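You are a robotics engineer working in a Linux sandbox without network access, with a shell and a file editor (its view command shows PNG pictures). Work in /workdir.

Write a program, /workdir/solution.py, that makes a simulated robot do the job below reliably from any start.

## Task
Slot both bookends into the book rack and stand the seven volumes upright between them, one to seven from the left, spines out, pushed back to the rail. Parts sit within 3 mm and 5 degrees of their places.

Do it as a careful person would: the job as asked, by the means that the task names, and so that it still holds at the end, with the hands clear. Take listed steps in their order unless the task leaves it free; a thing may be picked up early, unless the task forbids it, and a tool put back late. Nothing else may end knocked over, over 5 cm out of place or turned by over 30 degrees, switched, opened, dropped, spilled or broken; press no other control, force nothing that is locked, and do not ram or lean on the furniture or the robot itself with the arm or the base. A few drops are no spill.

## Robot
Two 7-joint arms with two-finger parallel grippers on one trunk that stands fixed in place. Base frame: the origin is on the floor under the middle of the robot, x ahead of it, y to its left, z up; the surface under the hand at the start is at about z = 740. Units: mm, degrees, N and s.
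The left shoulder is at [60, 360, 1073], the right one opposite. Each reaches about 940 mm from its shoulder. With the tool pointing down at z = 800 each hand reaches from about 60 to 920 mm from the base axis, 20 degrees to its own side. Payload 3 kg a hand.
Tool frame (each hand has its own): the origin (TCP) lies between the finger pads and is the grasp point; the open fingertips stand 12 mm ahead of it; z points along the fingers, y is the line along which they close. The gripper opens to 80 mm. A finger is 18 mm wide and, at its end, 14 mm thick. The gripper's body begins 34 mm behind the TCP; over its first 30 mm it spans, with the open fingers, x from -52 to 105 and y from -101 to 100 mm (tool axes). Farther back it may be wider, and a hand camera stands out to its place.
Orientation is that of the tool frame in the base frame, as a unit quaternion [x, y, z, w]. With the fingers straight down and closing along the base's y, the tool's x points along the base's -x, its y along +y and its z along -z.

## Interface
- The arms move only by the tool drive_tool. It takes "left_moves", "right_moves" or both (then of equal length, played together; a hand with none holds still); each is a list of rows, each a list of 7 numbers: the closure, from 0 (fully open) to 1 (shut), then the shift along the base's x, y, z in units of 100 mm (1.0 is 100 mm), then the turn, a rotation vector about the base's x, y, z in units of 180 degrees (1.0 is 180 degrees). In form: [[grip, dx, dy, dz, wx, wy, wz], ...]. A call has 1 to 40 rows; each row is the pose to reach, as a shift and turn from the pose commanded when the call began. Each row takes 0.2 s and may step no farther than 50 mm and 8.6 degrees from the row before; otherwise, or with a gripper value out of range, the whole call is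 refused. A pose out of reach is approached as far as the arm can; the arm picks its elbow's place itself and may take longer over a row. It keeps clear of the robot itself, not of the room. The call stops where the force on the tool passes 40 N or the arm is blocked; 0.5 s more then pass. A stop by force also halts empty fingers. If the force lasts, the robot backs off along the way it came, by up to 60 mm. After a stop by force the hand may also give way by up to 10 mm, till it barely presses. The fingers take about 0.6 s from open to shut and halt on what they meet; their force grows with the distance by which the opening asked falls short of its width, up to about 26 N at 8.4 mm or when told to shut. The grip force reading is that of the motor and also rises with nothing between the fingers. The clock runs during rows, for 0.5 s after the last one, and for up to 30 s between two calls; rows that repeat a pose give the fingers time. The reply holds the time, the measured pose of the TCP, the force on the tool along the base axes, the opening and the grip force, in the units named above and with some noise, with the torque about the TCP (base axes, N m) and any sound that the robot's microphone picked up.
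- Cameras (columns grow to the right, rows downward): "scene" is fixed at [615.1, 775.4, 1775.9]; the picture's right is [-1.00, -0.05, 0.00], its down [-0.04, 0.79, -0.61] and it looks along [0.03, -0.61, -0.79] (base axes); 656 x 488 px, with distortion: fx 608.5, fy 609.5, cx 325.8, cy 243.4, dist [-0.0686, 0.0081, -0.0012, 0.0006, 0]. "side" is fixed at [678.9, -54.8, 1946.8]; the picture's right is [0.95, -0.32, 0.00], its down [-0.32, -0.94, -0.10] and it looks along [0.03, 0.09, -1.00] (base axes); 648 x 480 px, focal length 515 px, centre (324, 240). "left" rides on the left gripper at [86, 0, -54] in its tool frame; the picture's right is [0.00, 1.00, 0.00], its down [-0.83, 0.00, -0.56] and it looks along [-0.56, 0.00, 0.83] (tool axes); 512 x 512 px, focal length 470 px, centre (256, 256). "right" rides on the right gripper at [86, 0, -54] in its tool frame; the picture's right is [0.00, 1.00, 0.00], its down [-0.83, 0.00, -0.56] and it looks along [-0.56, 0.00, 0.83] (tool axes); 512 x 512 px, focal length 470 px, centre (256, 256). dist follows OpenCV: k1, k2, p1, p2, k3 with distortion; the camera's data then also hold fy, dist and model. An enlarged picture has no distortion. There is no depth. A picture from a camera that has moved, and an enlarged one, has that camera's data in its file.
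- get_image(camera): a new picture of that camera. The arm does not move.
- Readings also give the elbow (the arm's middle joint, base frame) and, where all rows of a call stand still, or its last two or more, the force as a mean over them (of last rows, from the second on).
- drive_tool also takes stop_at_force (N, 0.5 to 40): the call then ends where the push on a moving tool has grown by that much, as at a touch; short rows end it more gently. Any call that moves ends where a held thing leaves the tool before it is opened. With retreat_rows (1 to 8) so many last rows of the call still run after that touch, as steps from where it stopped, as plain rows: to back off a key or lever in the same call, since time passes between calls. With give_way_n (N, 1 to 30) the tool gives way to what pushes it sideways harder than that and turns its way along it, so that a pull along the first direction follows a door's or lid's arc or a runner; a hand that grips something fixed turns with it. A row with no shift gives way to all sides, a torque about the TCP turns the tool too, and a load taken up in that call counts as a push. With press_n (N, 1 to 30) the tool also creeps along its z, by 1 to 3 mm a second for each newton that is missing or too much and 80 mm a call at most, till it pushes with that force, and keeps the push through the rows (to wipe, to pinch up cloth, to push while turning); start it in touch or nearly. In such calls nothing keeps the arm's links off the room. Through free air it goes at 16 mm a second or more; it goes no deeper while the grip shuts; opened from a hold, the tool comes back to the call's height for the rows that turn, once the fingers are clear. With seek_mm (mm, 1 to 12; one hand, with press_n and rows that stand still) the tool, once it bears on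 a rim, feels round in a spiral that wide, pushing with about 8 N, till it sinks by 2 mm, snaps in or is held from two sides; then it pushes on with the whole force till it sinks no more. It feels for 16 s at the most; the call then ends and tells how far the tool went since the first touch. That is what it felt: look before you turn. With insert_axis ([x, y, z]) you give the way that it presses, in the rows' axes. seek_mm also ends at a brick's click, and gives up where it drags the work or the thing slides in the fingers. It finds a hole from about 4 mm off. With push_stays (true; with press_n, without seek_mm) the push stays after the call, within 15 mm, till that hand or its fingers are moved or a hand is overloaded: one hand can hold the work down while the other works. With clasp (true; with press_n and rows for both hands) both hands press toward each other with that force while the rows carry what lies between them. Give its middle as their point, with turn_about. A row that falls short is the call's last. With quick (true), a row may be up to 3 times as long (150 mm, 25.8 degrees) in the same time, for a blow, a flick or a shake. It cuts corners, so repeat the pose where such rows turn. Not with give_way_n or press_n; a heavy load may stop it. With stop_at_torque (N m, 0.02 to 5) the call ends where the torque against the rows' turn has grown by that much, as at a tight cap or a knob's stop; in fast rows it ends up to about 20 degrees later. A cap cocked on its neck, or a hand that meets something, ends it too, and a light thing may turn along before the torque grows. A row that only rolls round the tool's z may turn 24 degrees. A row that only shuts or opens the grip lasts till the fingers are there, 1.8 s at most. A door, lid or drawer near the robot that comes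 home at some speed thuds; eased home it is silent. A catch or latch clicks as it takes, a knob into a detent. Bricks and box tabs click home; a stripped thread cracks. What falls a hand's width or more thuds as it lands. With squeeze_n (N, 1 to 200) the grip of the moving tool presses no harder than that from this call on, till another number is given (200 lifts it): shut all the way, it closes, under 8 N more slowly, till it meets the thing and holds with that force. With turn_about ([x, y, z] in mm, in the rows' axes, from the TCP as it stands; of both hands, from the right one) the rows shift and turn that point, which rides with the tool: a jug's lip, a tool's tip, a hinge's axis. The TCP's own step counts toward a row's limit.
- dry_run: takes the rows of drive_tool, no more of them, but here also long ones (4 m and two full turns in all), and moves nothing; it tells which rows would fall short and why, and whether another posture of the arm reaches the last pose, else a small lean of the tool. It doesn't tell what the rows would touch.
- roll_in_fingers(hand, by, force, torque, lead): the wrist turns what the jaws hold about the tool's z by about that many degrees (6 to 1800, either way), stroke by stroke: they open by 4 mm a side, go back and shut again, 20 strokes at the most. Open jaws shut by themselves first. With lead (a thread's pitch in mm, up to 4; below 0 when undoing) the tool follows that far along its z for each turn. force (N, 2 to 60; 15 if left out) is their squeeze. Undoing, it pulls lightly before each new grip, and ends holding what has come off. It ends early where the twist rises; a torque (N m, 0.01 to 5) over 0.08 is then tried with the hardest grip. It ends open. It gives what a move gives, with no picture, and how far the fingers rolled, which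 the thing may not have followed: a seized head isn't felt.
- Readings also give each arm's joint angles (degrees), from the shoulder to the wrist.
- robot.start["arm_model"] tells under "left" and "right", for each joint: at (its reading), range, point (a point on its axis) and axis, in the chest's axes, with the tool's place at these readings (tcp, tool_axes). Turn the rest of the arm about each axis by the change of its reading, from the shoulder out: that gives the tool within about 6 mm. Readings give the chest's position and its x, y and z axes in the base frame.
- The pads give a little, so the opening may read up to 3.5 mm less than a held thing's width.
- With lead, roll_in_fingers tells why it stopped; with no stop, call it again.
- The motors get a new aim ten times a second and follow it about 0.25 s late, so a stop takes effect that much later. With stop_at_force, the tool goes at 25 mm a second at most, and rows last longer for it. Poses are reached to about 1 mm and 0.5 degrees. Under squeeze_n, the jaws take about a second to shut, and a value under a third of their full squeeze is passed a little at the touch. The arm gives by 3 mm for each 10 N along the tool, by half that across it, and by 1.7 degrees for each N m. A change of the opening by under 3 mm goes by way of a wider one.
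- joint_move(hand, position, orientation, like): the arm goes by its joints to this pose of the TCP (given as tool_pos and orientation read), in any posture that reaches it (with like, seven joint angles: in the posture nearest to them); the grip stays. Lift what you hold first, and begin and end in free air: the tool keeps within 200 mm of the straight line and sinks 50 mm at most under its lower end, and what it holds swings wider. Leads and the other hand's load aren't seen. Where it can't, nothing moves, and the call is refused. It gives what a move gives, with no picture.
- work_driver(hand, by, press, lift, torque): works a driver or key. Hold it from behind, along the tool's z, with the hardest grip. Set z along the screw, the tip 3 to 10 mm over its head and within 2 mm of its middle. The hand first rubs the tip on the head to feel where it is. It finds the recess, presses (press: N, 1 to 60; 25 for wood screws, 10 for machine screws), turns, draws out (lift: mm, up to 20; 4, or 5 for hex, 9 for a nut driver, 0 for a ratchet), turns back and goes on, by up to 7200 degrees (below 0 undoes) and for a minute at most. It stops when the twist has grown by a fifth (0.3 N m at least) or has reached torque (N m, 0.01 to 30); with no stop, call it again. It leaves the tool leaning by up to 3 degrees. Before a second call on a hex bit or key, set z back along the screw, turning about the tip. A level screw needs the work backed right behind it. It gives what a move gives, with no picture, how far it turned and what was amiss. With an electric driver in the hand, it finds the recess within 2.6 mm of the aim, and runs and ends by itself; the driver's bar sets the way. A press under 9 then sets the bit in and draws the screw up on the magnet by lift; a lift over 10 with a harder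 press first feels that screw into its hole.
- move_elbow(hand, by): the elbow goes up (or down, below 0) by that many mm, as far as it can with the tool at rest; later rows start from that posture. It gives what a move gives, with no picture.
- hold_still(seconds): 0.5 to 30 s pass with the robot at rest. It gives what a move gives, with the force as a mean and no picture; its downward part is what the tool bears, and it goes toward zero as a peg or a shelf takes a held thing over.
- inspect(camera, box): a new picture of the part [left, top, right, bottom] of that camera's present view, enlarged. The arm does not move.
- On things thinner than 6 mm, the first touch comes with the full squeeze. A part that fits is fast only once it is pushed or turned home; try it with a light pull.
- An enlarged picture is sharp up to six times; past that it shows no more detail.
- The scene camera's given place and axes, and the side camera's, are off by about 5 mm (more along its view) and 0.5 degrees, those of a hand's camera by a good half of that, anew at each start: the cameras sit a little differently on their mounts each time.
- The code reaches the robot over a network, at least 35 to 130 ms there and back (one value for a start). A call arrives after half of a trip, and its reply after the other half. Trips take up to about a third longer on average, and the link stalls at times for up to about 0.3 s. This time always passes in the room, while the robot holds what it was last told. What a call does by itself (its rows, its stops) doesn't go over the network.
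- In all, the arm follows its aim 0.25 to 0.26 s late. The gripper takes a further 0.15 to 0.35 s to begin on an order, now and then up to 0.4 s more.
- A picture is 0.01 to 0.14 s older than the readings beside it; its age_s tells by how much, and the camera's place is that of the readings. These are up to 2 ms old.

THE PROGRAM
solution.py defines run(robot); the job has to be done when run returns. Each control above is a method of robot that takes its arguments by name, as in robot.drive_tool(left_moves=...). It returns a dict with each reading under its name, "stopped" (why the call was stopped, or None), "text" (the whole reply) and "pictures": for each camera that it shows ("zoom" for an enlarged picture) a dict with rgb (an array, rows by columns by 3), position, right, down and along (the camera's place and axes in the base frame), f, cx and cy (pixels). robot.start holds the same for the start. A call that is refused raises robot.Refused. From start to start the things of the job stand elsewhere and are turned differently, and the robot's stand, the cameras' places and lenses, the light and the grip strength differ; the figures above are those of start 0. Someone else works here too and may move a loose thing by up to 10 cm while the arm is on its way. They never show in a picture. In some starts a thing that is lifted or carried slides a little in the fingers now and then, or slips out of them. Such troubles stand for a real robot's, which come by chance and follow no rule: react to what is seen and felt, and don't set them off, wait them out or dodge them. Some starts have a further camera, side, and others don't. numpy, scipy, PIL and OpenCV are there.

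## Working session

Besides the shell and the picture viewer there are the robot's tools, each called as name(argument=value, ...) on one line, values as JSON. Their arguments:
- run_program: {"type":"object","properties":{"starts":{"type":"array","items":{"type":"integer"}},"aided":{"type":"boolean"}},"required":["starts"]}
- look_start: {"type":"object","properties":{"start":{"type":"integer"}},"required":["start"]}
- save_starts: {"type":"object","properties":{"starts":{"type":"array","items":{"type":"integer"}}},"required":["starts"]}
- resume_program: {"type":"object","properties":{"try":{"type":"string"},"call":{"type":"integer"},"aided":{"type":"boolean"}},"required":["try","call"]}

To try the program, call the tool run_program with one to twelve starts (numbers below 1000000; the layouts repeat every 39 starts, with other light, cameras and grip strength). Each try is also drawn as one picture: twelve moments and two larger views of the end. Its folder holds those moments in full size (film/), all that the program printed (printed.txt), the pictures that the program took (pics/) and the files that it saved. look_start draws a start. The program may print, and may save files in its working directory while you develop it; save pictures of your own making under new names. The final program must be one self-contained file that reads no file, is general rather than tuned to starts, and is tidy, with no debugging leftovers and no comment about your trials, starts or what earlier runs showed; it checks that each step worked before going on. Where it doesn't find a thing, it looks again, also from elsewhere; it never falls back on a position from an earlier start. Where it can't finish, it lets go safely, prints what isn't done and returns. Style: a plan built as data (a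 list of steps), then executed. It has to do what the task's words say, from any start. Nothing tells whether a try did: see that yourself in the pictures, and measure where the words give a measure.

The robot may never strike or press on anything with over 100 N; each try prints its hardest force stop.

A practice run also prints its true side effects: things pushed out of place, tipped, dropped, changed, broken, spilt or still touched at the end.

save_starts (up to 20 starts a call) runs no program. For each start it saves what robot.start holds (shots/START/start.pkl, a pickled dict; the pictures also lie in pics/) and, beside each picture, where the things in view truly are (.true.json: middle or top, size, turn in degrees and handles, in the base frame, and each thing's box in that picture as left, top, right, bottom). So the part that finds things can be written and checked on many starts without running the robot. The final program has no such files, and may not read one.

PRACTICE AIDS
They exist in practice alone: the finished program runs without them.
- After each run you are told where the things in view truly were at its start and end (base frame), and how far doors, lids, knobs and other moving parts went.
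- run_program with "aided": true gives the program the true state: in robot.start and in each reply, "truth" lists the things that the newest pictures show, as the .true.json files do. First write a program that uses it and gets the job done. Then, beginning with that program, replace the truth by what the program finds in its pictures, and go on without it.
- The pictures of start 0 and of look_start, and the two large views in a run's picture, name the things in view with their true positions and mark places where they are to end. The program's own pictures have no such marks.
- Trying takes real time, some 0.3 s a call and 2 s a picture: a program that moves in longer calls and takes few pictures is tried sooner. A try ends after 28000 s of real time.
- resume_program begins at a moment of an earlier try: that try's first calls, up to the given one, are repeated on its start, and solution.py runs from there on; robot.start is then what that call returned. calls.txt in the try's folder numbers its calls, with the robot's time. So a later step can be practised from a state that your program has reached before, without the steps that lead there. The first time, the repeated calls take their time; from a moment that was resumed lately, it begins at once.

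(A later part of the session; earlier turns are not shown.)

```bash
cd /workdir; cat src/40_parts* src/50_reach*
```

```text
# ---------------------------------------------------------------- seeing volumes and bookends

LYING = turn("z", -90) @ turn("x", -90)
SPINE_LEVEL = TABLE + HOLDER_FLOOR + BOOK_DEPTH


class Pattern:
    """What a flat face looks like: points in its thing's frame, each with a colour.
    It holds no detail finer than `blur` mm."""

    def __init__(self, points, colours, blur):
        self.points, self.colours, self.blur = points, np.asarray(colours, np.float32), blur

    def likeness(self, view, image, poses, keep):
        """For each pose, how well the picture correlates with the pattern once its whites
        are made neutral. The mean hue counts for less than the markings."""
        placed = self.points[keep] @ poses[:, :3, :3].transpose(0, 2, 1) + poses[:, None, :3, 3]
        both = np.concatenate([self.colours[None, keep], view.sample(view.project(placed), image)])
        whiteness = both[0].min(1) ** 4
        both /= (whiteness @ both)[:, None] / whiteness.sum() + 1
        mean = both.mean(1, keepdims=True)
        both = (both - 0.5 * (mean + mean.mean(2, keepdims=True))).reshape(len(both), -1)
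        both /= np.linalg.norm(both, axis=1, keepdims=True) + 1e-6
        return both[1:] @ both[0]

    def align(self, view, pose, ranges, others=(), pivot=(0, 0, 0)):
        """The pose that fits the picture best, and how well (1 is perfectly). `ranges` tells
        how far it may be shifted along its own axes, and turned about them at the pivot."""
        placed, ranges = carry(pose, self.points), np.asarray(ranges, float)
        keep = view.shows(placed, others)
        if keep.mean() < 0.2:
            return pose, 0.0

        def posed(offsets):
            return pose @ shift(*pivot) @ twist(offsets) @ inverse(shift(*pivot))

        few = keep & (np.random.default_rng(0).random(len(keep)) < 400 / keep.sum())
        offsets = np.array(list(itertools.product(
            *[np.linspace(-r, r, 2 * int(np.ceil(r / 2)) + 1) for r in ranges])))
        image = view.softened(1.5, placed[keep].mean(0))
        scores = np.concatenate([self.likeness(view, image, posed(part), few)
                                 for part in np.array_split(offsets, len(offsets) // 2000 + 1)])
        best, step = offsets[scores.argmax()], 1.0
        keep &= view.shows(carry(posed(best), self.points), others)
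        if keep.mean() < 0.15:
            return pose, 0.0
        image = view.softened(self.blur, placed[keep].mean(0))
        moves = np.array(list(itertools.product(*[(0, -1, 1) if r else (0,) for r in ranges])))
        while step > 0.05:
            tried = np.clip(best + step * moves, -1.5 * ranges, 1.5 * ranges)
            scores = self.likeness(view, image, posed(tried), keep)
            best, step = tried[scores.argmax()], step if scores.max() > scores[0] + 1e-5 else step / 2
        return posed(best), float(scores.max())


def spine_points(number, length):
    down, across = np.mgrid[:length, :int(THICKNESS[number])].reshape(2, -1) + 0.5
    return np.column_stack([across - THICKNESS[number] / 2, np.full(len(down), -BOOK_DEPTH / 2),
                            BOOK_HEIGHT / 2 - down])


def sketched_spine(number):
    """A drawing of a volume's spine: its colour, its numbered label and its title."""
    middle = int(2 * THICKNESS[number])
    image = np.full((440, 2 * middle, 3), COLOUR[number], np.float32)
    image[30:135, 6:-6] = 220
    digit = np.zeros((160, 160), np.uint8)
    cv2.putText(digit, str(number), (30, 120), cv2.FONT_HERSHEY_SIMPLEX, 3, 1, 12)
    digit = cv2.dilate(digit, np.ones((3, 11), np.uint8))
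    left, top, across, down = cv2.boundingRect(digit)
    half = 14 if number == 1 else 20
    digit = cv2.resize(digit[top:top + down, left:left + across], (2 * half, 76))
    image[44:120, middle - half:middle + half][digit > 0] = 25
    ink = 25 if sum(COLOUR[number]) > 420 else 220
    for top, cover in ((163, 0.4), (224, 0.45), (284, 0.55), (345, 0.6)):
        letter = image[top:top + 46, middle - 22:middle + 22]
        letter += cover * (ink - letter)
    image = cv2.resize(cv2.GaussianBlur(image, None, 5), None, fx=0.25, fy=0.25, interpolation=cv2.INTER_AREA)
    return Pattern(spine_points(number, len(image)), image.reshape(-1, 3), 1.3)


def photographed_spine(view, number, book):
    points = spine_points(number, int(BOOK_HEIGHT))
    points = points[view.shows(carry(book, points))]
    placed = carry(book, points)
    return Pattern(points, view.sample(view.project(placed)[None], view.softened(0.5, placed.mean(0)))[0], 0.5)


def digit_marks(view, count=50, cell=1.5):
    """The places, at the height of a lying volume's spine, that are dark on a white ground."""
    xs, ys = np.arange(150, 1100, cell), np.arange(-700, 700, cell)
    plan, shown = view.plan(xs, ys, SPINE_LEVEL)
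    disc = cv2.getStructuringElement(cv2.MORPH_ELLIPSE, (9, 9))
    marks = cv2.GaussianBlur(cv2.morphologyEx(plan.min(2) * shown, cv2.MORPH_BLACKHAT, disc), None, 4 / cell)
    peaks = np.argwhere((marks == maximum_filter(marks, 7)) & (marks > 8) & shown)
    return [(xs[i], ys[j], SPINE_LEVEL) for i, j in sorted(peaks, key=lambda p: -marks[tuple(p)])[:count]]


def spine_matches(view):
    """Every reading of the picture as a volume that lies spine up: score, number and pose."""
    spines = {number: sketched_spine(number) for number in THICKNESS}
    around = np.array([turn("z", heading) @ LYING @ shift(0, BOOK_DEPTH / 2, down - BOOK_HEIGHT / 2)
                       for heading in range(0, 360, 5) for down in (17, 21.5)])
    matches = []
    for mark in digit_marks(view):
        poses, image = shift(*mark) @ around, view.softened(1.5, mark)
        rough = {n: spine.likeness(view, image, poses, slice(None, None, 17)) for n, spine in spines.items()}
        for number in sorted(rough, key=lambda n: -rough[n].max())[:2]:
            if rough[number].max() > 0.55:
                book, score = spines[number].align(view, poses[rough[number].argmax()], (2, 0, 4, 0, 4, 0))
                if score > 0.78 and view.shows(carry(book, spines[number].points)).mean() > 0.8:
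                    matches.append((score, number, book))
    return matches


def best_matches(matches):
    """The volumes' poses by number, each number and each place given to its best match."""
    found = {}
    for _, number, book in sorted(matches, key=lambda match: -match[0]):
        if number not in found and all(apart(book, other)[0] > 30 for other in found.values()):
            found[number] = book
    return found


def plate_outline():
    """Points on a bookend's outline, above the part that a slot hides, and their outward directions."""
    top, marks = PLATE[2] / 2, []
    for s in (1, -1):
        marks += [(s * 50, z, s, 0) for z in np.arange(top - 132, top - 15, 6)]
        marks += [(s * 20, z, -s, 0) for z in np.arange(top - 132, top - 73, 6)]
        marks += [(s * y, top, 0, 1) for y in np.arange(2, 35, 4)]
        for a in np.radians(np.arange(8, 90, 15)):
            y, z = s * np.cos(a), np.sin(a)
            marks += [(s * 35 + 15 * y, top - 15 + 15 * z, y, z), (20 * y, top - 73 + 20 * z, -y, -z)]
    marks = np.insert(np.array(marks, float), (0, 2), 0, axis=1)
    return marks[:, :3], marks[:, 3:]


def fit_bookend(view, guess, across, along, others=()):
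    """The pose of a standing bookend near the guess, and how clearly its outline shows."""
    points, outward = plate_outline()
    keep = view.shows(carry(guess, points), others)
    if keep.mean() < 0.4:
        return guess, 0.0
    points, outward = points[keep], outward[keep]
    at, beyond = (view.project(carry(guess, points + step)) for step in (0, outward))
    beside = view.project(carry(guess, points + np.cross(outward, (1, 0, 0)))) - at
    normal = beside[:, ::-1] * (1, -1) / np.linalg.norm(beside, axis=1, keepdims=True)
    normal *= np.sign(((beyond - at) * normal).sum(1, keepdims=True))
    image, foot = cv2.GaussianBlur(view.rgb, None, 1.0), shift(z=SLOT_DEPTH / 2 - PLATE[2] / 2)

    def best_of(shifts, slides, leans):
        offsets = np.array([(x, y, 0, 0, lean, 0) for x in shifts for y in slides for lean in leans])
        poses = guess @ foot @ twist(offsets) @ inverse(foot)
        face = np.sign(carry(inverse(guess), view.eye)[0]) * np.array([PLATE[0] / 2, 0, 0])
        pixels = view.project((points + face) @ poses[:, :3, :3].transpose(0, 2, 1) + poses[:, None, :3, 3])
        outer, inner, deeper = (view.sample(pixels + step * normal, image) for step in (3, -3, -7))
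        scores = (np.minimum(np.linalg.norm(outer - inner, axis=2), 40)
                  - np.minimum(np.linalg.norm(deeper - inner, axis=2), 40)
                  - 0.2 * np.ptp(inner, axis=2)).mean(1)
        return offsets[scores.argmax()], poses[scores.argmax()], float(scores.max())

    rough, _, _ = best_of(np.arange(-across, across + 0.1), np.arange(-along, along + 0.1), np.arange(-3, 3.1))
    fine = np.linspace(-1, 1, 9)
    return best_of(rough[0] + min(across, 1) * fine, rough[1] + min(along, 1) * fine, rough[4] + fine)[1:]


def plate_tip(view, plate, cell=0.25):
    """How far the near corner of a held bookend's foot is from where its pose has it, across
    and along, or None. The bookend has to hang edge-on in front of the deck."""
    xs, ys = np.arange(-7, 7.1, cell), np.arange(-16, 40, cell)
    grid = np.stack(np.broadcast_arrays(xs, ys[:, None] - PLATE[1] / 2, -PLATE[2] / 2), -1)
    red = view.sample(view.project(carry(plate, grid)))[..., 0]
    dark = np.clip(1 - red / np.maximum(np.median(red, 1, keepdims=True), 1), 0, 1)
    core = gaussian_filter1d(dark, 0.5 / cell, axis=1).max(1)
    rise = gaussian_filter1d(np.minimum(core, 0.25), 0.5 / cell, order=1)[:-24] / cell
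    tip = rise.argmax()
    if rise[tip] < 0.04 or np.median(core[tip:]) < 0.2:
        return None
    line = dark[tip + 4:tip + 24].mean(0)
    line = np.maximum(line - line.max() / 3, 0)
    return line @ xs / line.sum(), ys[tip]


# ---------------------------------------------------------------- where the hands can go

FRONT = turn("z", 90) @ DOWN
BY_SPINE = shift(0, 10 - BOOK_DEPTH / 2, 0) @ turn("x", 90) @ FRONT
BY_TOP = shift(0, 12.5 - BOOK_DEPTH / 2, BOOK_HEIGHT / 2 - 12) @ FRONT
BY_EDGE = shift(0, -25, PLATE[2] / 2 - 15) @ FRONT
PROUD = -66.0
OVER_ROW, OVER_HOLDERS = BOOK_HEIGHT + 8, SPINE_LEVEL - TABLE + 12


def centred(grip):
    """A grip as parallel fingers make it: in the thing's middle plane, closing across it."""
    return shift(0, *grip[1:3, 3]) @ turn("x", np.degrees(np.arctan2(grip[1, 2], -grip[2, 2]))) @ FRONT


def shoulder(hand):
    return np.array([60.0, SIDE[hand] * 360.0, 1073.0])


def wrist_angles(hand, tools):
    """How far each tool is turned about the vertical, counted so that no way between two
    such angles passes the wrist's stop; and the angle midway between the stops."""
    ahead = tools[..., :3, 3] - shoulder(hand)
    middle = np.degrees(np.arctan2(ahead[..., 1], ahead[..., 0])) - SIDE[hand] * 45
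    spin = tools @ DOWN
    angle = np.degrees(np.arctan2(spin[..., 1, 0] - spin[..., 0, 1], spin[..., 0, 0] + spin[..., 1, 1]))
    return middle + wrap(angle - middle), middle


def spare_reach(hand, tools):
    """How far each tool pose is inside the arm's reach (mm) and the wrist's range (half degrees)."""
    axis = tools[..., :3, 2]
    wrist = tools[..., :3, 3] - 207 * axis - shoulder(hand)
    along = (wrist * axis).sum(-1)
    across = np.sqrt(np.maximum((wrist * wrist).sum(-1) - along ** 2, 0))
    angle, middle = wrist_angles(hand, tools)
    return np.minimum(719 - np.hypot(along, across - 88), 2 * (176 - np.abs(angle - middle)))


def grid_points(*blocks, spacing=22.0):
    """Points that fill boxes, each given by its least and greatest corner."""
    return np.concatenate([list(itertools.product(*[
        np.linspace(a, b, int(np.ceil((b - a) / spacing)) + 1) for a, b in zip(*block)])) for block in blocks])


HAND_BODY = grid_points(((-25, -101, -34), (25, 101, -34)), ((-52, -15, -43), (-30, 15, -43)),
                        ((-52, -15, -85), (-52, 15, -85)), ((44, -20, -45), (110, 20, -45)),
                        ((-55, -40, -130), (55, 40, -130)))
FINGERS = grid_points(((-12, -48, -22), (12, 48, -22)), ((-9, -36, 12), (9, 36, 12)))
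RACK_FOOT = grid_points(*[((-115, y, 5), (115, y, 5)) for y in (-68, 68)],
                        *[((x, -68, 5), (x, 68, 5)) for x in (-115, 115)], spacing=15)


def clearance(poses, points, boxes):
    """For each pose, the least distance from its points to any of the boxes."""
    least = np.full(len(poses), 999.0)
    for pose, half in boxes:
        local = inverse(pose) @ poses
        beyond = np.abs(points @ local[:, :3, :3].transpose(0, 2, 1) + local[:, None, :3, 3]) - half
        least = np.minimum(least, np.linalg.norm(np.maximum(beyond, 0), axis=2).min(1))
    return least


def volume_size(number):
    return np.array([THICKNESS[number], BOOK_DEPTH, BOOK_HEIGHT])


def volume_place(number):
    """Where a volume belongs in the rack's frame, with the slack shared evenly."""
    inner = SLOT_X - PLATE[0] / 2
    gap = (2 * inner - sum(THICKNESS.values())) / (len(THICKNESS) + 1)
    x = number * gap + sum(THICKNESS[n] for n in range(1, number)) + THICKNESS[number] / 2 - inner
    return shift(x, RAIL_FACE - BOOK_DEPTH / 2, DECK + BOOK_HEIGHT / 2)


def bookend_place(end):
    return shift(end * SLOT_X, 0, DECK - SLOT_DEPTH + PLATE[2] / 2)


def nearer_hand(pose):
    return min(HANDS, key=lambda hand: np.linalg.norm(pose[:3, 3] - shoulder(hand)))


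def rail_grip(x, lean, cant, flip):
    """A grip on the rail in the rack's frame; the tool may lean along it and cant across it."""
    y = (RAIL_FACE + RACK_HALF[1]) / 2 - 5 * np.sin(np.radians(cant))
    z = RAIL_TOP - (7 if cant else 13 if lean else 16)
    return shift(x, y, z) @ turn("x", cant) @ turn("y", lean) @ turn("z", flip) @ DOWN


class RackPlanner:
    """Finds where the rack should stand so that both hands reach it, and how to get it there."""

    def __init__(self, volumes, bookends, racks):
        self.volumes = volumes
        self.tall = ([box(pose, volume_size(n)) for n, pose in volumes.items()]
                     + [box(pose, PLATE) for pose in bookends])
        self.holders = [box(on_table(*pose[:2, 3], yaw_of(pose)), (HOLDER_PITCH + 5, 160, 60))
                        for pose in (*volumes.values(), *bookends)]
        taken = self.holders + [rack_boxes(rack)[0] for rack in racks]
        corners = [carry(pose, half * (x, y, 0))[:2] for pose, half in taken for x in (1, -1) for y in (1, -1)]
        front = min(x for x, _ in corners) - 15
        self.known_free = corners + [(front, y) for _, y in corners]

    def room(self, racks, overhang=22):
        """The room around each rack pose: to the holders, and to the edge of the ground known to be free."""
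        hull = ConvexHull(self.known_free).equations
        corners = (racks @ np.array([(x * 115, y * 68, 0, 1) for x in (1, -1) for y in (1, -1)]).T)[:, :2]
        inside = overhang - (hull[:, :2] @ corners + hull[:, 2:]).max((1, 2))
        room = np.zeros(len(racks))
        room[inside > 0] = clearance(racks[inside > 0], RACK_FOOT, self.holders)
        return np.minimum(room, 10 + inside)

    def working_reach(self, racks):
        """The spare reach for the farthest of the moves that fill the rack."""
        spare = [spare_reach(OTHER[nearer_hand(pose)], racks @ volume_place(n) @ shift(5, -27, OVER_ROW) @ BY_TOP)
                 for n, pose in self.volumes.items()]
        ends = [[spare_reach(hand, racks @ bookend_place(end * SIDE[hand]) @ shift(z=OVER_HOLDERS) @ BY_EDGE)
                 for hand in HANDS] for end in (1, -1)]
        return np.min(spare + [np.min(ends, 1).max(0)], 0)

    def well_placed(self, racks, spare=5):
        return (self.working_reach(racks) > spare) & (racks[:, 1, 0] < 0.1)

    def grip_margin(self, hand, racks, grip):
        """Positive where the hand can take that grip without touching anything else."""
        tools = racks @ grip
        margin = np.min([spare_reach(hand, pose) for pose in (tools, tools @ shift(z=-45))], 0) - 4
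        if clearance(grip[None], HAND_BODY, rack_boxes(np.eye(4)) + [box(shift(z=-50), (2e3, 2e3, 100))])[0] < 5:
            return np.full(len(racks), -99.0)
        room = clearance(tools[margin > 0], np.vstack([HAND_BODY, FINGERS]), self.tall)
        margin[margin > 0] = np.minimum(margin[margin > 0], 3 * (room - 7))
        return margin

    def goals(self, rack):
        """Good places for the rack, and the merit of each."""
        goals = twist([(x, y, TABLE, 0, 0, yaw) for x in range(300, 850, 10)
                       for y in range(-240, 241, 5) for yaw in range(-185, 6, 5)])
        goals = goals[self.well_placed(goals)]
        room = self.room(goals)
        goals, room = goals[room > 5], room[room > 5]
        merit = (10 * np.sqrt(np.minimum(room, 25)) + 7 * np.sqrt(np.minimum(self.working_reach(goals), 50))
                 - 30 * goals[:, 1, 0] - 0.05 * np.linalg.norm(goals[:, :3, 3] - rack[:3, 3], axis=1))
        best = np.argsort(-merit)[:3000]
        return goals[best], merit[best]

    def landings(self, goals, merit):
        """For each grip that can carry the rack level: the best goal where it can let go."""
        found = []
        for hand, lean, flip in itertools.product(HANDS, (0, 12, -12, 23, -23), (0, 180)):
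            grip = rail_grip(0, lean, 0, flip)
            margin = np.minimum(self.grip_margin(hand, goals, grip),
                                spare_reach(hand, goals @ shift(z=OVER_HOLDERS) @ grip) - 4)
            score = merit + np.minimum(margin, 20) - 0.4 * abs(lean) - 999 * (margin <= 0)
            if (margin > 0).any():
                found.append((score.max(), hand, grip, goals[score.argmax()]))
        return found

    def moves(self, rack):
        """Ways to move the rack, best first: hand, grip, the rack's poses, and whether it is lifted."""
        goals, merit = self.goals(rack)
        landings = self.landings(goals, merit)
        ways = [(score + min(margin, 20), hand, grip, [goal], True) for score, hand, grip, goal in landings
                for margin in self.grip_margin(hand, rack[None], grip) if margin > 0]
        if not ways and len(goals):
            ways = self.tows(rack, goals, landings)
        return [way[1:] for way in sorted(ways, key=lambda way: -way[0])]

    def carried(self, hand, grip, rack, goal):
        """The rack's poses from lifting to just over the goal: as low as may be, turned where there is most room."""
        spin = wrist_angles(hand, goal @ grip)[0] - wrist_angles(hand, rack @ grip)[0]
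        yaws, routes = yaw_of(rack) + np.linspace(0, spin, 2 + int(abs(spin) // 7)), []
        for offset in itertools.product(range(-100, 101, 20), range(-60, 61, 10)):
            spot = goal[:2, 3] + offset
            route = twist([(*place, TABLE, 0, 0, yaw) for place, yaw in (
                *zip(np.linspace(rack[:2, 3], spot, 12), itertools.repeat(yaws[0])),
                *zip(itertools.repeat(spot), yaws[1:-1]),
                *zip(np.linspace(spot, goal[:2, 3], 6), itertools.repeat(yaws[-1])))])
            room = np.clip(self.room(route, 35), 0, 20)
            score = room.min() + room.mean() - 0.03 * np.hypot(*offset)
            score += 5 * min(spare_reach(hand, shift(z=OVER_HOLDERS / 2) @ route @ grip).min() - 4, 0)
            routes.append((score, room.min(), route))
        _, room, route = max(routes, key=lambda route: route[0])
        low = clearance(shift(z=15) @ route @ grip, np.vstack([HAND_BODY, FINGERS]), self.tall).min() > 7
        return shift(z=OVER_HOLDERS if room < 5 else 15 if low else 50) @ route

    def tows(self, rack, goals, landings):
        """Ways to drag the rack to where it can be used or lifted, or else toward a goal."""
        ways, ends = [], np.array([(-80, 0, 0, 1), (80, 0, 0, 1)]).T
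        nearest = KDTree((goals @ ends).reshape(len(goals), -1))
        for x, y in itertools.product((-100, -55, 0, 55, 100), (RAIL_FACE + 7, 5)):
            paths = np.array([towed(rack, (x, y), heading) for heading in range(0, 360, 10)])
            racks, shape = paths.reshape(-1, 4, 4), paths.shape[:2]
            free = self.room(racks, 30) > min(self.room(rack[None], 30)[0] - 1, 6)
            lift = np.max([self.grip_margin(hand, racks, grip) for _, hand, grip, _ in landings]
                          + [np.zeros(len(racks))], 0)
            gain = np.where(self.well_placed(racks), 60 + np.minimum(self.working_reach(racks), 40),
                            np.where(lift > 5, 20 + np.minimum(lift, 30), 0)) - np.arange(len(racks)) % shape[1]
            gain = gain - 0.2 * nearest.query((racks @ ends).reshape(len(racks), -1))[0] - 15 * (y < RAIL_FACE)
            cants = (0, 12, 22, 32) if y > RAIL_FACE else (0,)
            for hand, lean, cant, flip in itertools.product(HANDS, range(-45, 46, 15), cants, (0, 180)):
                grip = rail_grip(x, lean, cant, flip)
                start = self.grip_margin(hand, rack[None], grip)[0]
                if start > 0:
                    held = np.cumprod((free & (self.grip_margin(hand, racks, grip) > 0)).reshape(shape), 1)
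                    score = gain + min(start, 10) - 1.5 * cant - 0.1 * abs(lean) - 999 * (held.ravel() == 0)
                    path, step = divmod(score.argmax(), shape[1])
                    if held.any():
                        ways.append((score.max(), hand, grip, paths[path, :step + 1], False))
        return ways


def towed(rack, point, heading, step=15.0, count=14, gyration=110.0):
    """The poses that the rack passes, sliding freely, when a point of it is drawn along a line."""
    pull, poses = step * np.array([np.cos(np.radians(heading)), np.sin(np.radians(heading))]), []
    for _ in range(count):
        lever = rack[:2, :2] @ (-point[1], point[0]) / gyration
        slide = np.linalg.solve(np.eye(2) + np.outer(lever, lever), pull)
        rack = moved(rack, [*slide, 0, 0, 0, np.degrees(lever @ slide / gyration)])
        poses.append(rack)
    return poses
```

```bash
cd /workdir; cat src/60_arms*
```

```text
# ---------------------------------------------------------------- moving the hands

CLEAR_EMPTY, CLEAR_LOADED = 965.0, 1075.0


def way(hand, start, goal, step):
    """Poses on a straight line, turning the way round that the wrist can follow."""
    first, last = wrist_angles(hand, start)[0], wrist_angles(hand, goal)[0]
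    leaning = turn("z", -first) @ start
    lean = difference(leaning, turn("z", -last) @ goal) * (0, 0, 0, 1, 1, 1)
    count = max(apart(start, goal)[0] / step, (abs(last - first) + np.linalg.norm(lean)) / min(7, step / 4), 1)
    poses = []
    for part in np.linspace(0, 1, int(np.ceil(count)) + 1)[1:]:
        poses.append(turn("z", first + part * (last - first)) @ twist(part * lean) @ leaning)
        poses[-1][:3, 3] = start[:3, 3] + part * (goal[:3, 3] - start[:3, 3])
    return poses


def route(hand, poses, step):
    """The ways from each of the poses to the next."""
    return [pose for start, goal in zip(poses, poses[1:]) if max(apart(start, goal)) > 0.1
            for pose in way(hand, start, goal, step)]


def raised(pose, height):
    return shift(z=max(height - pose[2, 3], 0)) @ pose


def aimed(target, yaw, tilt, distance):
    """The tool pose from which the hand's camera looks straight at the target."""
    return (shift(*target) @ turn("z", yaw) @ turn("y", -tilt) @ DOWN
            @ shift(0.561 * distance - 86, 0, 54 - 0.828 * distance))


class Arms:
    """The two hands: their readings, their moves and their cameras."""

    def __init__(self, robot):
        self.robot, self.reading = robot, robot.start
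        self.opening = {hand: 80.0 for hand in HANDS}
        self.mounts = {hand: np.zeros(6) for hand in HANDS}

    def tool(self, hand):
        pose = shift(*self.reading[hand + "_tool_pos"])
        pose[:3, :3] = Rotation.from_quat(self.reading[hand + "_orientation"]).as_matrix()
        return pose

    def width(self, hand):
        return self.reading[hand + "_gripper_width"]

    def loaded(self, hand):
        return self.opening[hand] == 0 and self.width(hand) > 0.9

    def look(self, camera):
        picture = self.robot.get_image(camera=camera)["pictures"][camera]
        hands = [part for hand in HANDS for part in hand_boxes(self.tool(hand), self.width(hand))]
        return View(picture, camera, self.mounts.get(camera), hands)

    def rows(self, hand, poses):
        sixes = np.array([difference(self.tool(hand), pose) for pose in poses]) / np.repeat((100, 180), 3)
        return {hand + "_moves": [[1 - self.opening[hand] / 80, *six] for six in sixes.round(6).tolist()]}

    def drive(self, hand, poses, **options):
        """Plays the poses as rows. Returns why the robot stopped on the way, or None."""
        while poses:
            count = next((k for k, pose in enumerate(poses[:40]) if apart(self.tool(hand), pose)[1] > 100), 40)
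            self.reading = self.robot.drive_tool(**self.rows(hand, poses[:count]), **options)
            if self.reading["stopped"] or apart(self.tool(hand), poses[:count][-1])[0] > 10:
                return self.reading["stopped"]
            poses = poses[count:]
        return None

    def can_follow(self, hand, goals):
        poses = route(hand, [self.tool(hand), *goals], 40)
        poses = poses[::-(len(poses) // 40 + 1)][::-1]
        return "every row is in reach" in self.robot.dry_run(**self.rows(hand, poses))["text"]

    def go(self, hand, *goals, step=40.0):
        """Moves through free air to one pose after another, and makes sure of each."""
        for goal in goals:
            if apart(self.tool(hand), goal)[0] < 2 and apart(self.tool(hand), goal)[1] < 0.7:
                continue
            for _ in range(3):
                stopped = self.drive(hand, way(hand, self.tool(hand), goal, step) + [goal])
                if stopped:
                    raise Trouble(f"the {hand} hand was stopped: {stopped}")
                distance, angle = apart(self.tool(hand), goal)
                if distance < 4 and angle < 2.5:
                    break
            else:
                raise Trouble(f"the {hand} hand does not reach {goal[:3, 3].round()}")

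    def travel(self, hand, goal, height=None):
        """Goes to the goal at a height where neither the hand nor its load meets anything."""
        loaded = self.loaded(hand)
        height = height or (CLEAR_LOADED if loaded else CLEAR_EMPTY)
        self.go(hand, raised(self.tool(hand), height), raised(goal, height), goal, step=25 if loaded else 40)

    def park(self, hand):
        self.travel(hand, shift(400, SIDE[hand] * 430, 1100) @ DOWN)
        if abs(self.reading[hand + "_joint angles"][2]) > 25:
            self.reading = self.robot.move_elbow(hand=hand, by=200)

    def settle(self, hand, point, target, within=0.4):
        """Without turning, brings a point of the tool's frame to the target's x and y."""
        for _ in range(6):
            error = (target - carry(self.tool(hand), point))[:2]
            if np.linalg.norm(error) < within:
                break
            error *= 1 if np.linalg.norm(error) > 1.5 else 0.6
            self.drive(hand, way(hand, self.tool(hand), shift(*error) @ self.tool(hand), 10))

    def feel(self, hand, goal, force, step=1.0):
        """Moves to a pose, or by an offset, until the hand meets something. Returns the way left."""
        start = self.tool(hand)
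        goal = goal if np.ndim(goal) == 2 else shift(*goal) @ start
        self.drive(hand, way(hand, start, goal, step), stop_at_force=force)
        return float((goal - self.tool(hand))[:3, 3] @ (goal - start)[:3, 3] / apart(start, goal)[0])

    def grip(self, hand, opening, **options):
        """Opens or shuts the fingers. Returns their width."""
        self.opening[hand] = opening
        self.drive(hand, [self.tool(hand)] * 4, **options)
        return self.width(hand)
```

```bash
cd /workdir; cat src/70_job*
```

```text
# ---------------------------------------------------------------- the job

LOOKOUTS = [("left", 545, 180), ("right", 545, -270), ("left", 355, 180), ("right", 355, -270),
            ("left", 680, 260), ("right", 680, -200), ("left", 460, 340), ("right", 460, -100),
            ("left", 600, 40), ("right", 600, -400)]
FOOT = (0, 0, -BOOK_HEIGHT / 2)
CORNER = np.array([0, -PLATE[1] / 2, -PLATE[2] / 2])


def size_of(thing):
    return volume_size(thing) if thing in THICKNESS else PLATE


def meeting_pose(giver):
    """Where a volume is passed on: tilted, its spine toward the giver and its top toward the taker."""
    return shift(600, 0, 1050) @ turn("z", 90 + SIDE[giver] * 90) @ turn("x", -45)


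class Job:
    """What is known of the things, and the steps that move them. A thing is a volume's
    number, or for a bookend the name of the hand on whose side it waits."""

    def __init__(self, robot):
        self.arms = Arms(robot)
        self.rack = None
        self.rack_trail = []    # every place where the rack has stood
        self.waiting = {}       # thing: its pose in its holder
        self.held = {}          # thing: the hand, and the tool's pose in the thing's frame
        self.placed = {}        # thing: its pose in the rack's frame
        self.worker = {}        # thing: the hand that put it there
        self.slots = {}         # bookend: -1 for the left slot, 1 for the right one
        self.spines = {}        # volume: the Pattern of its spine

    def boxes(self, but=None):
        """The volumes and bookends, as boxes that may block a view."""
        poses = {**self.waiting, **{thing: self.rack @ pose for thing, pose in self.placed.items()},
                 **{thing: self.arms.tool(hand) @ inverse(grip) for thing, (hand, grip) in self.held.items()}}
        return [box(pose, size_of(thing) + (4 if thing in THICKNESS else 12, 4, 4))
                for thing, pose in poses.items() if thing != but]

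    def free_hands(self):
        return [hand for hand in HANDS if not self.arms.loaded(hand)]

    def clear_hands(self):
        for hand in sorted(HANDS, key=lambda hand: -SIDE[hand] * self.arms.tool(hand)[1, 3]):
            self.arms.park(hand)

    def regroup(self):
        """After a trouble: draws the hands back and looks afresh at what may have moved."""
        self.held = {thing: hold for thing, hold in self.held.items() if self.arms.loaded(hold[0])}
        self.clear_hands()
        if self.rack is not None and not self.measure_rack(self.rack):
            self.find_rack()
        if self.waiting:
            self.find_volumes()

    # ------------------------------------------------------------ finding things

    def overviews(self):
        """Pictures of the table from above, from one place after another."""
        for hand, x, y in LOOKOUTS:
            if hand in self.free_hands():
                self.arms.park(OTHER[hand])
                self.arms.opening[hand] = 80
                self.arms.travel(hand, shift(x, y, 1230) @ turn("y", 10) @ DOWN)
                yield self.arms.look(hand)

    def find_rack(self):
        self.clear_hands()
        fixed = (self.arms.look(camera) for camera in self.arms.robot.start["pictures"] if camera not in HANDS)
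        for view in itertools.chain(fixed, self.overviews()):
            rack = spot_rack(view)
            if rack is not None and self.measure_rack(rack):
                return
        raise Trouble("the rack is not to be seen")

    def measure_rack(self, rack):
        """Looks at the rack from several sides. That gives its place, and the hand cameras' true poses."""
        views, middle = [], carry(rack, (0, 0, DECK))
        for hand in self.free_hands():
            self.arms.park(OTHER[hand])
            self.arms.opening[hand] = 80
            rings = ([aimed(middle, SIDE[hand] * yaw, tilt, distance) for tilt, distance in
                      ((5, 330), (15, 370), (25, 440))] for yaw in range(20, -81, -10))
            rings = [[pose for pose in ring if spare_reach(hand, pose) > 15] for ring in rings]
            poses = [ring[0] for ring in rings if ring]
            for k in sorted({0, len(poses) // 2, len(poses) - 1} if poses else ()):
                self.arms.travel(hand, poses[k])
                views.append(self.arms.look(hand))
        if not views:
            return False
        mounts = dict(self.arms.mounts)
        rack, _ = fit_rack(views, rack, (24, 12), self.boxes())
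        rack, (rim, lips) = fit_rack(views, rack, (10, 5, 3, 2), self.boxes(), None if self.placed else mounts)
        log("measure", len(views), xyz(rack), rim, lips, miss("book rack", rack), *mounts.values())  # dev
        if rim > 0.75:
            self.rack, self.arms.mounts = rack, mounts
            self.rack_trail.append(rack)
        return rim > 0.75

    def check_rack(self, view):
        """Brings the rack's place up to date."""
        rack, (rim, _) = fit_rack([view], self.rack, (16, 8, 4, 2), self.boxes())
        log("  rack", difference(np.eye(4), inverse(self.rack) @ rack)[[0, 1, 5]], rim, miss("book rack", rack))  # dev
        if rim < 0.7:
            raise Trouble("the rack is not where it was")
        self.rack = rack

    def find_volumes(self):
        wanted, matches, found = set(THICKNESS) - set(self.placed) - set(self.held), [], {}
        views = self.overviews()
        while not wanted <= set(found):
            view = next(views, None)
            if view is None:
                raise Trouble(f"volumes {sorted(wanted - set(found))} are not to be seen")
            matches += spine_matches(view)
            found = best_matches(matches)
        self.waiting.update({number: found[number] for number in wanted})
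        log("volumes", *["%d %s" % (n, miss(n, found[n])[5:22]) for n in sorted(wanted)])  # dev

    def find_bookend(self, hand):
        """Looks for a bookend beyond either end of the row of volumes on this side."""
        row = sorted((book for thing, book in self.waiting.items() if thing in THICKNESS
                      and nearer_hand(book) == hand), key=lambda book: -SIDE[hand] * book[1, 3])
        self.arms.park(OTHER[hand])
        self.arms.opening[hand] = 80
        for book, outward in zip(row[:1] + row[-1:], (SIDE[hand], -SIDE[hand])):
            guess = on_table(*book[:2, 3], wrap(2 * yaw_of(book) + 180) / 2 - 90, TABLE + HOLDER_FLOOR)
            guess = guess @ shift(-outward * (HOLDER_PITCH + 1.5), 0, PLATE[2] / 2)
            for yaw in (70, 45):
                tool = guess @ shift(-outward * 40, 0, 200) @ turn("z", -outward * yaw) @ FRONT
                if spare_reach(hand, tool) > 5:
                    self.arms.travel(hand, tool)
                    plate, score = fit_bookend(self.arms.look(hand), guess, 12, 12)
                    log("bookend", hand, score, miss("slot-in bookend", plate))  # dev
                    if score > 15:
                        self.waiting[hand] = on_table(*carry(plate, (0, 0, 30))[:2], yaw_of(guess), guess[2, 3])
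                        return
        raise Trouble(f"the bookend on the {hand} is not to be seen")

    # ------------------------------------------------------------ setting the rack within reach

    def set_rack(self):
        for _ in range(8):
            planner = RackPlanner({n: self.waiting[n] for n in THICKNESS},
                                  [self.waiting[hand] for hand in HANDS], self.rack_trail)
            if planner.well_placed(self.rack[None])[0]:
                return
            self.clear_hands()
            for hand, grip, path, lifted in planner.moves(self.rack)[:8]:
                path = planner.carried(hand, grip, self.rack, path[0]) if lifted else path
                before = self.rack @ grip @ shift(z=-45)
                if self.arms.can_follow(hand, [raised(before, CLEAR_EMPTY), before,
                                               *[rack @ grip for rack in (self.rack, *path)]]):
                    log("move rack", hand, "lift" if lifted else "tow", grip[:3, 3], grip[:3, 2], xyz(path[-1]))  # dev
                    self.move_rack(hand, grip, path, lifted)
                    break
            else:
                break
        raise Trouble("the rack cannot be brought within reach of both hands")

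    def move_rack(self, hand, grip, path, lifted):
        """Takes the rack by its rail and moves it; whatever happens, sets it down and finds it again."""
        arms, tool = self.arms, self.rack @ grip
        arms.opening[hand] = 42
        arms.travel(hand, raised(tool @ shift(z=-45), CLEAR_EMPTY))
        arms.go(hand, tool @ shift(z=-45), step=20)
        holds = arms.feel(hand, tool, 6, 2) < 3 and 10 < arms.grip(hand, 0) < 26
        if holds and lifted:
            arms.drive(hand, way(hand, tool, shift(z=12) @ tool, 4) + [shift(z=12) @ tool] * 3)
            holds = arms.reading[hand + "_ft_force"][2] < -11 and abs(arms.reading[hand + "_torque"] @ tool[:3, 1]) < 0.2
        log("  rail", holds, arms.width(hand), arms.reading[hand + "_ft_force"], arms.reading[hand + "_torque"] @ tool[:3, :3])  # dev
        if holds:
            arms.drive(hand, route(hand, [arms.tool(hand), *(path @ grip)], 16 if lifted else 8))
        if lifted and arms.loaded(hand):
            arms.feel(hand, (0, 0, tool[2, 3] - 2 - arms.tool(hand)[2, 3]), 16, 2)
        rack, holds = arms.tool(hand) @ inverse(grip), holds and arms.loaded(hand)
        log("  down", holds, xyz(rack), arms.width(hand), arms.reading[hand + "_ft_force"], arms.reading[hand + "_torque"])  # dev
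        arms.grip(hand, 42)
        arms.go(hand, arms.tool(hand) @ shift(z=-45), step=15)
        if not (holds and self.measure_rack(on_table(*rack[:2, 3], yaw_of(rack)))):
            self.find_rack()

    # ------------------------------------------------------------ taking things and passing them on

    def hover(self, hand, tool, opening):
        """Brings the open fingers to just over a grip."""
        self.arms.opening[hand] = opening
        self.arms.go(hand, raised(tool, self.arms.tool(hand)[2, 3]), shift(z=34) @ tool)
        self.arms.settle(hand, (0, 0, 0), tool[:3, 3], 0.6)

    def take(self, thing, hand, tool):
        """Moves the open fingers in, shuts them, and makes sure that they have the thing."""
        arms, start, opening = self.arms, self.arms.tool(hand), self.arms.opening[hand]
        left = arms.feel(hand, (tool - start)[:3, 3], 7, 2)
        width = arms.grip(hand, 0) if left < 3 else 0
        log("  take", thing, left, width, arms.reading[hand + "_ft_force"], arms.reading[hand + "_torque"])  # dev
        if abs(width - size_of(thing)[0]) > 0.9:
            arms.grip(hand, opening)
            arms.go(hand, start, step=10)
            raise Trouble(f"the {hand} hand did not get what it reached for")

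    def pick(self, thing, hand, grip):
        self.take(thing, hand, self.waiting[thing] @ grip)
        self.held[thing] = hand, centred(inverse(self.waiting.pop(thing)) @ self.arms.tool(hand))
        self.arms.go(hand, shift(z=40) @ self.arms.tool(hand), step=8)

    def pick_volume(self, number):
        arms, hand = self.arms, nearer_hand(self.waiting[number])
        arms.park(OTHER[hand])
        arms.opening[hand] = 60
        arms.travel(hand, self.waiting[number] @ BY_SPINE @ shift(20, 0, -122))
        view = arms.look(hand)
        book, score = sketched_spine(number).align(view, self.waiting[number], (10, 0, 10, 0, 4, 0))
        log("volume", number, score, difference(self.waiting[number], book)[[0, 1, 5]], miss(number, book))  # dev
        if score > 0.7:
            self.waiting[number], self.spines[number] = book, photographed_spine(view, number, book)
            self.hover(hand, book @ BY_SPINE, THICKNESS[number] + 6)
            moved_book, score = self.spines[number].align(arms.look(hand), book, (3, 2, 3, 0, 0, 0))
            log("  again", score, difference(book, moved_book)[:3])  # dev
        if score <= 0.7:
            raise Trouble(f"volume {number} is not where it was")
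        self.pick(number, hand, BY_SPINE)

    def check_hold(self, number, view):
        """Measures how a volume sits in the fingers."""
        (hand, grip), spine = self.held[number], self.spines[number]
        tool = self.arms.tool(hand)
        book, _ = spine.align(view, tool @ inverse(grip), (0, 10, 12, 16, 0, 0), pivot=grip[:3, 3])
        book, score = spine.align(view, book, (1.5, 2, 2, 2, 0, 0), pivot=grip[:3, 3])
        log("  hold", score, difference(grip, inverse(book) @ tool)[:4], self.arms.width(hand), miss(number, book))  # dev
        if score < 0.75:
            raise Trouble(f"volume {number} is not seen in the {hand} hand")
        self.held[number] = hand, centred(inverse(book) @ tool)
        return self.held[number][1]

    def pass_volume(self, number):
        """Passes a volume from the hand that has its spine to the one that takes its top."""
        arms, (giver, grip) = self.arms, self.held[number]
        taker, meeting = OTHER[giver], meeting_pose(giver)
        arms.park(taker)
        arms.travel(giver, meeting @ grip, 1030)
        arms.opening[taker] = THICKNESS[number] + 30
        arms.go(taker, meeting @ BY_TOP @ shift(z=-90), meeting @ BY_TOP @ shift(z=-55))
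        grip = self.check_hold(number, arms.look(taker))
        tool = arms.tool(giver) @ inverse(grip) @ BY_TOP
        arms.go(taker, tool @ shift(z=-35))
        self.take(number, taker, tool)
        self.held[number] = taker, centred(grip @ inverse(arms.tool(giver)) @ arms.tool(taker))
        arms.grip(giver, THICKNESS[number] + 22)
        arms.go(giver, arms.tool(giver) @ shift(z=-90))
        arms.park(giver)

    # ------------------------------------------------------------ filling the rack

    def slot_bookend(self, hand):
        if not self.slots:
            ways = [{hand: end * SIDE[hand] for hand in HANDS} for end in (-1, 1)]
            self.slots = max(ways, key=lambda slots: min(
                spare_reach(hand, self.rack @ bookend_place(end) @ shift(z=OVER_HOLDERS) @ BY_EDGE)
                for hand, end in slots.items()))
        if hand not in self.held and hand not in self.placed:
            self.find_bookend(hand)
            self.hover(hand, self.waiting[hand] @ BY_EDGE, 30)
            self.pick(hand, hand, BY_EDGE)
        if hand in self.held:
            self.present_bookend(hand, self.slots[hand])
            self.insert_bookend(hand, self.slots[hand])

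    def present_bookend(self, hand, end):
        """Holds a bookend just over the deck, beside its slot, and measures where its foot is."""
        arms, grip, beside = self.arms, self.held[hand][1], shift(-end * 14) @ bookend_place(end)
        arms.park(OTHER[hand])
        arms.travel(hand, self.rack @ beside @ shift(z=OVER_HOLDERS) @ grip, 1020)
        self.check_rack(arms.look(hand))
        arms.go(hand, self.rack @ beside @ shift(z=SLOT_DEPTH + 50) @ grip, step=15)
        arms.feel(hand, (0, 0, -42), 4, 3)
        view = arms.look(hand)
        self.check_rack(view)
        tip = plate_tip(view, arms.tool(hand) @ inverse(grip))
        if tip is None:
            raise Trouble(f"the foot of the {hand} bookend is not to be seen")
        self.held[hand] = hand, inverse(shift(*tip)) @ grip
        log("  tip", *tip, miss("slot-in bookend", arms.tool(hand) @ inverse(self.held[hand][1])))  # dev

    def insert_bookend(self, hand, end):
        """Dips the near corner into the slot, draws it to the slot's end, levels the plate and sinks it.
        It is let go leaning outward, which leaves the most room for the volumes."""
        arms, grip = self.arms, self.held[hand][1]
        corner = carry(inverse(grip), CORNER)

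        def corner_at(x, y, z, pitch):
            return (self.rack @ shift(end * SLOT_X + x, y - SLOT_HALF[1], DECK + z)
                    @ turn("x", pitch) @ shift(*-CORNER) @ grip)

        for x in (0, 1.2, -1.2, 2.4, -2.4):
            arms.go(hand, corner_at(x, 6, 6, 4), step=8)
            arms.settle(hand, corner, carry(corner_at(x, 6, 6, 4), corner), 0.6)
            if arms.feel(hand, (0, 0, -10.5), 4) < 2.5:
                arms.feel(hand, corner_at(x, -1.5, -4.5, 4), 5)
                arms.feel(hand, corner_at(x, -2.5, -5.5, 0), 5)
                arms.feel(hand, (0, 0, 2.5 - SLOT_DEPTH), 4)
            depth = DECK - carry(inverse(self.rack) @ arms.tool(hand), corner)[2]
            log("  insert", x, depth, arms.reading[hand + "_ft_force"], arms.reading[hand + "_torque"])  # dev
            if depth > SLOT_DEPTH - 6:
                break
            arms.go(hand, shift(z=depth + 8) @ arms.tool(hand), step=5)
        else:
            raise Trouble(f"the {hand} bookend does not go into its slot")
        pivot = self.rack @ shift(end * SLOT_X, 0, DECK - SLOT_DEPTH / 2)
        arms.go(hand, pivot @ turn("y", end * 1.2) @ inverse(pivot) @ arms.tool(hand), step=2)
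        self.let_stand(hand, bookend_place(end), 30)
        arms.go(hand, shift(z=40) @ arms.tool(hand), step=15)

    def let_stand(self, thing, place, opening):
        hand = self.worker[thing] = self.held.pop(thing)[0]
        self.placed[thing] = place
        self.arms.grip(hand, opening)

    def stand_volume(self, number):
        if number not in self.held and number not in self.placed:
            self.pick_volume(number)
        if number in self.held and abs(self.held[number][1][2, 2]) < 0.7:
            self.pass_volume(number)
        if number in self.held:
            self.set_down(number)
        self.push_home(number)

    def set_down(self, number):
        """Lowers a volume into the row, so far forward that the fingers stay in front of the others."""
        arms, (hand, grip) = self.arms, self.held[number]
        entry, place = shift(2.5 if number == max(THICKNESS) else 6, 0, OVER_ROW), volume_place(number)
        place[1, 3] = PROUD - grip[1, 3]
        arms.park(OTHER[hand])
        arms.travel(hand, self.rack @ place @ entry @ shift(z=8) @ grip, 1070)
        view = arms.look(hand)
        grip = self.check_hold(number, view)
        self.check_rack(view)
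        place[1, 3] = PROUD - grip[1, 3]
        foot, stand = carry(inverse(grip), FOOT), carry(self.rack @ place, FOOT)
        arms.go(hand, self.rack @ place @ entry @ grip, step=10)
        arms.settle(hand, foot, carry(self.rack @ place @ entry, FOOT), 0.5)
        left = arms.feel(hand, (0, 0, -22), 4, 1.5)
        if left < 2.5:
            left = arms.feel(hand, stand + (0, 0, 6) - carry(arms.tool(hand), foot), 6, 4)
        if left > 4:
            raise Trouble(f"volume {number} met something on its way down")
        arms.settle(hand, foot, stand)
        left = arms.feel(hand, (0, 0, -12), 4, 0.8)
        log("  down", left, carry(inverse(self.rack) @ arms.tool(hand), foot) - carry(place, FOOT), arms.reading[hand + "_ft_force"], arms.reading[hand + "_torque"])  # dev
        self.let_stand(number, place, THICKNESS[number] + 12)
        arms.go(hand, self.rack @ shift(place[0, 3], -110, 165) @ FRONT, step=12)

    def push_home(self, number):
        """Pushes a volume back to the rail with the shut fingers, rising a little to ease it onto the deck."""
        arms, hand, x = self.arms, self.worker[number], volume_place(number)[0, 3]
        start, end = (self.rack @ shift(x, y, z) @ turn("x", 8) @ FRONT for y, z in ((-104, 146), (-60.8, 152)))
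        arms.opening[hand] = 0
        if apart(arms.tool(hand), start)[0] > 40:
            arms.travel(hand, start)
        arms.grip(hand, 0)
        arms.go(hand, start, step=15)
        for _ in range(4):
            left = arms.feel(hand, (end - arms.tool(hand))[:3, 3], 5, 1.5)
            log("  push", left, arms.reading[hand + "_ft_force"])  # dev
            if left < 3:
                break
        arms.go(hand, self.rack @ shift(x, -90, 152) @ FRONT, step=10)
        self.placed[number] = volume_place(number)
        self.check_row(hand)

    def check_row(self, hand):
        """Looks at the row from the front and makes sure that every volume in it stands in its place."""
        self.arms.park(OTHER[hand])
        self.arms.opening[hand] = 80
        self.arms.travel(hand, self.rack @ shift(0, -170, 260) @ FRONT)
        view = self.arms.look(hand)
        self.check_rack(view)
        for number in sorted(set(self.placed) & set(THICKNESS)):
            place = volume_place(number)
            book, score = self.spines[number].align(view, self.rack @ place, (4, 8, 0, 0, 2, 0), pivot=FOOT)
            log("  stands", number, score, difference(place, inverse(self.rack) @ book)[[0, 1, 4]], miss(number, book))  # dev
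            distance, angle = apart(book, self.rack @ place)
            if score < 0.75 or distance > 3 or angle > 3:
                raise Trouble(f"volume {number} is not in its place")

    def snug_bookend(self, hand):
        """Tips a bookend from its outward lean up against the volumes."""
        arms, end = self.arms, self.slots[hand]
        start, goal = (self.rack @ shift(end * (SLOT_X + x), -25, 180) @ FRONT for x in (32, 15.3))
        arms.park(OTHER[hand])
        arms.opening[hand] = 0
        arms.travel(hand, start)
        arms.feel(hand, (goal - arms.tool(hand))[:3, 3], 4)
        arms.go(hand, start, step=8)
        log("  snug", [t for t in arms.robot.get_image(camera=hand).get("truth", []) if "end" in t["name"]], xyz(self.rack @ bookend_place(end)))  # dev


PLAN = [
    ("find the rack", Job.find_rack),
    ("find the volumes", Job.find_volumes),
    *[(f"find the {hand} bookend", Job.find_bookend, hand) for hand in HANDS],
    ("set the rack within reach", Job.set_rack),
    *[(f"slot the {hand} bookend", Job.slot_bookend, hand) for hand in HANDS],
    *[(f"stand volume {number}", Job.stand_volume, number) for number in THICKNESS],
    *[(f"set the {hand} bookend upright", Job.snug_bookend, hand) for hand in HANDS],
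    ("check the row", Job.check_row, "left"),
    ("take the hands away", Job.clear_hands),
]
ATTEMPTS = 3


def run(robot):
    job = Job(robot)
    for index, (name, action, *arguments) in enumerate(PLAN):
        log("==", name)  # dev
        for attempt in range(ATTEMPTS):
            try:
                if attempt:
                    job.regroup()
                action(job, *arguments)
                break
            except (Trouble, robot.Refused) as trouble:
                print(f"{name}: {str(trouble)[:90]}")
                log("TROUBLE", trouble)  # dev
                job.arms.look("scene")  # dev
        else:
            print("Not done:", ", ".join(step[0] for step in PLAN[index:]))
            return
    print("Done.")
```

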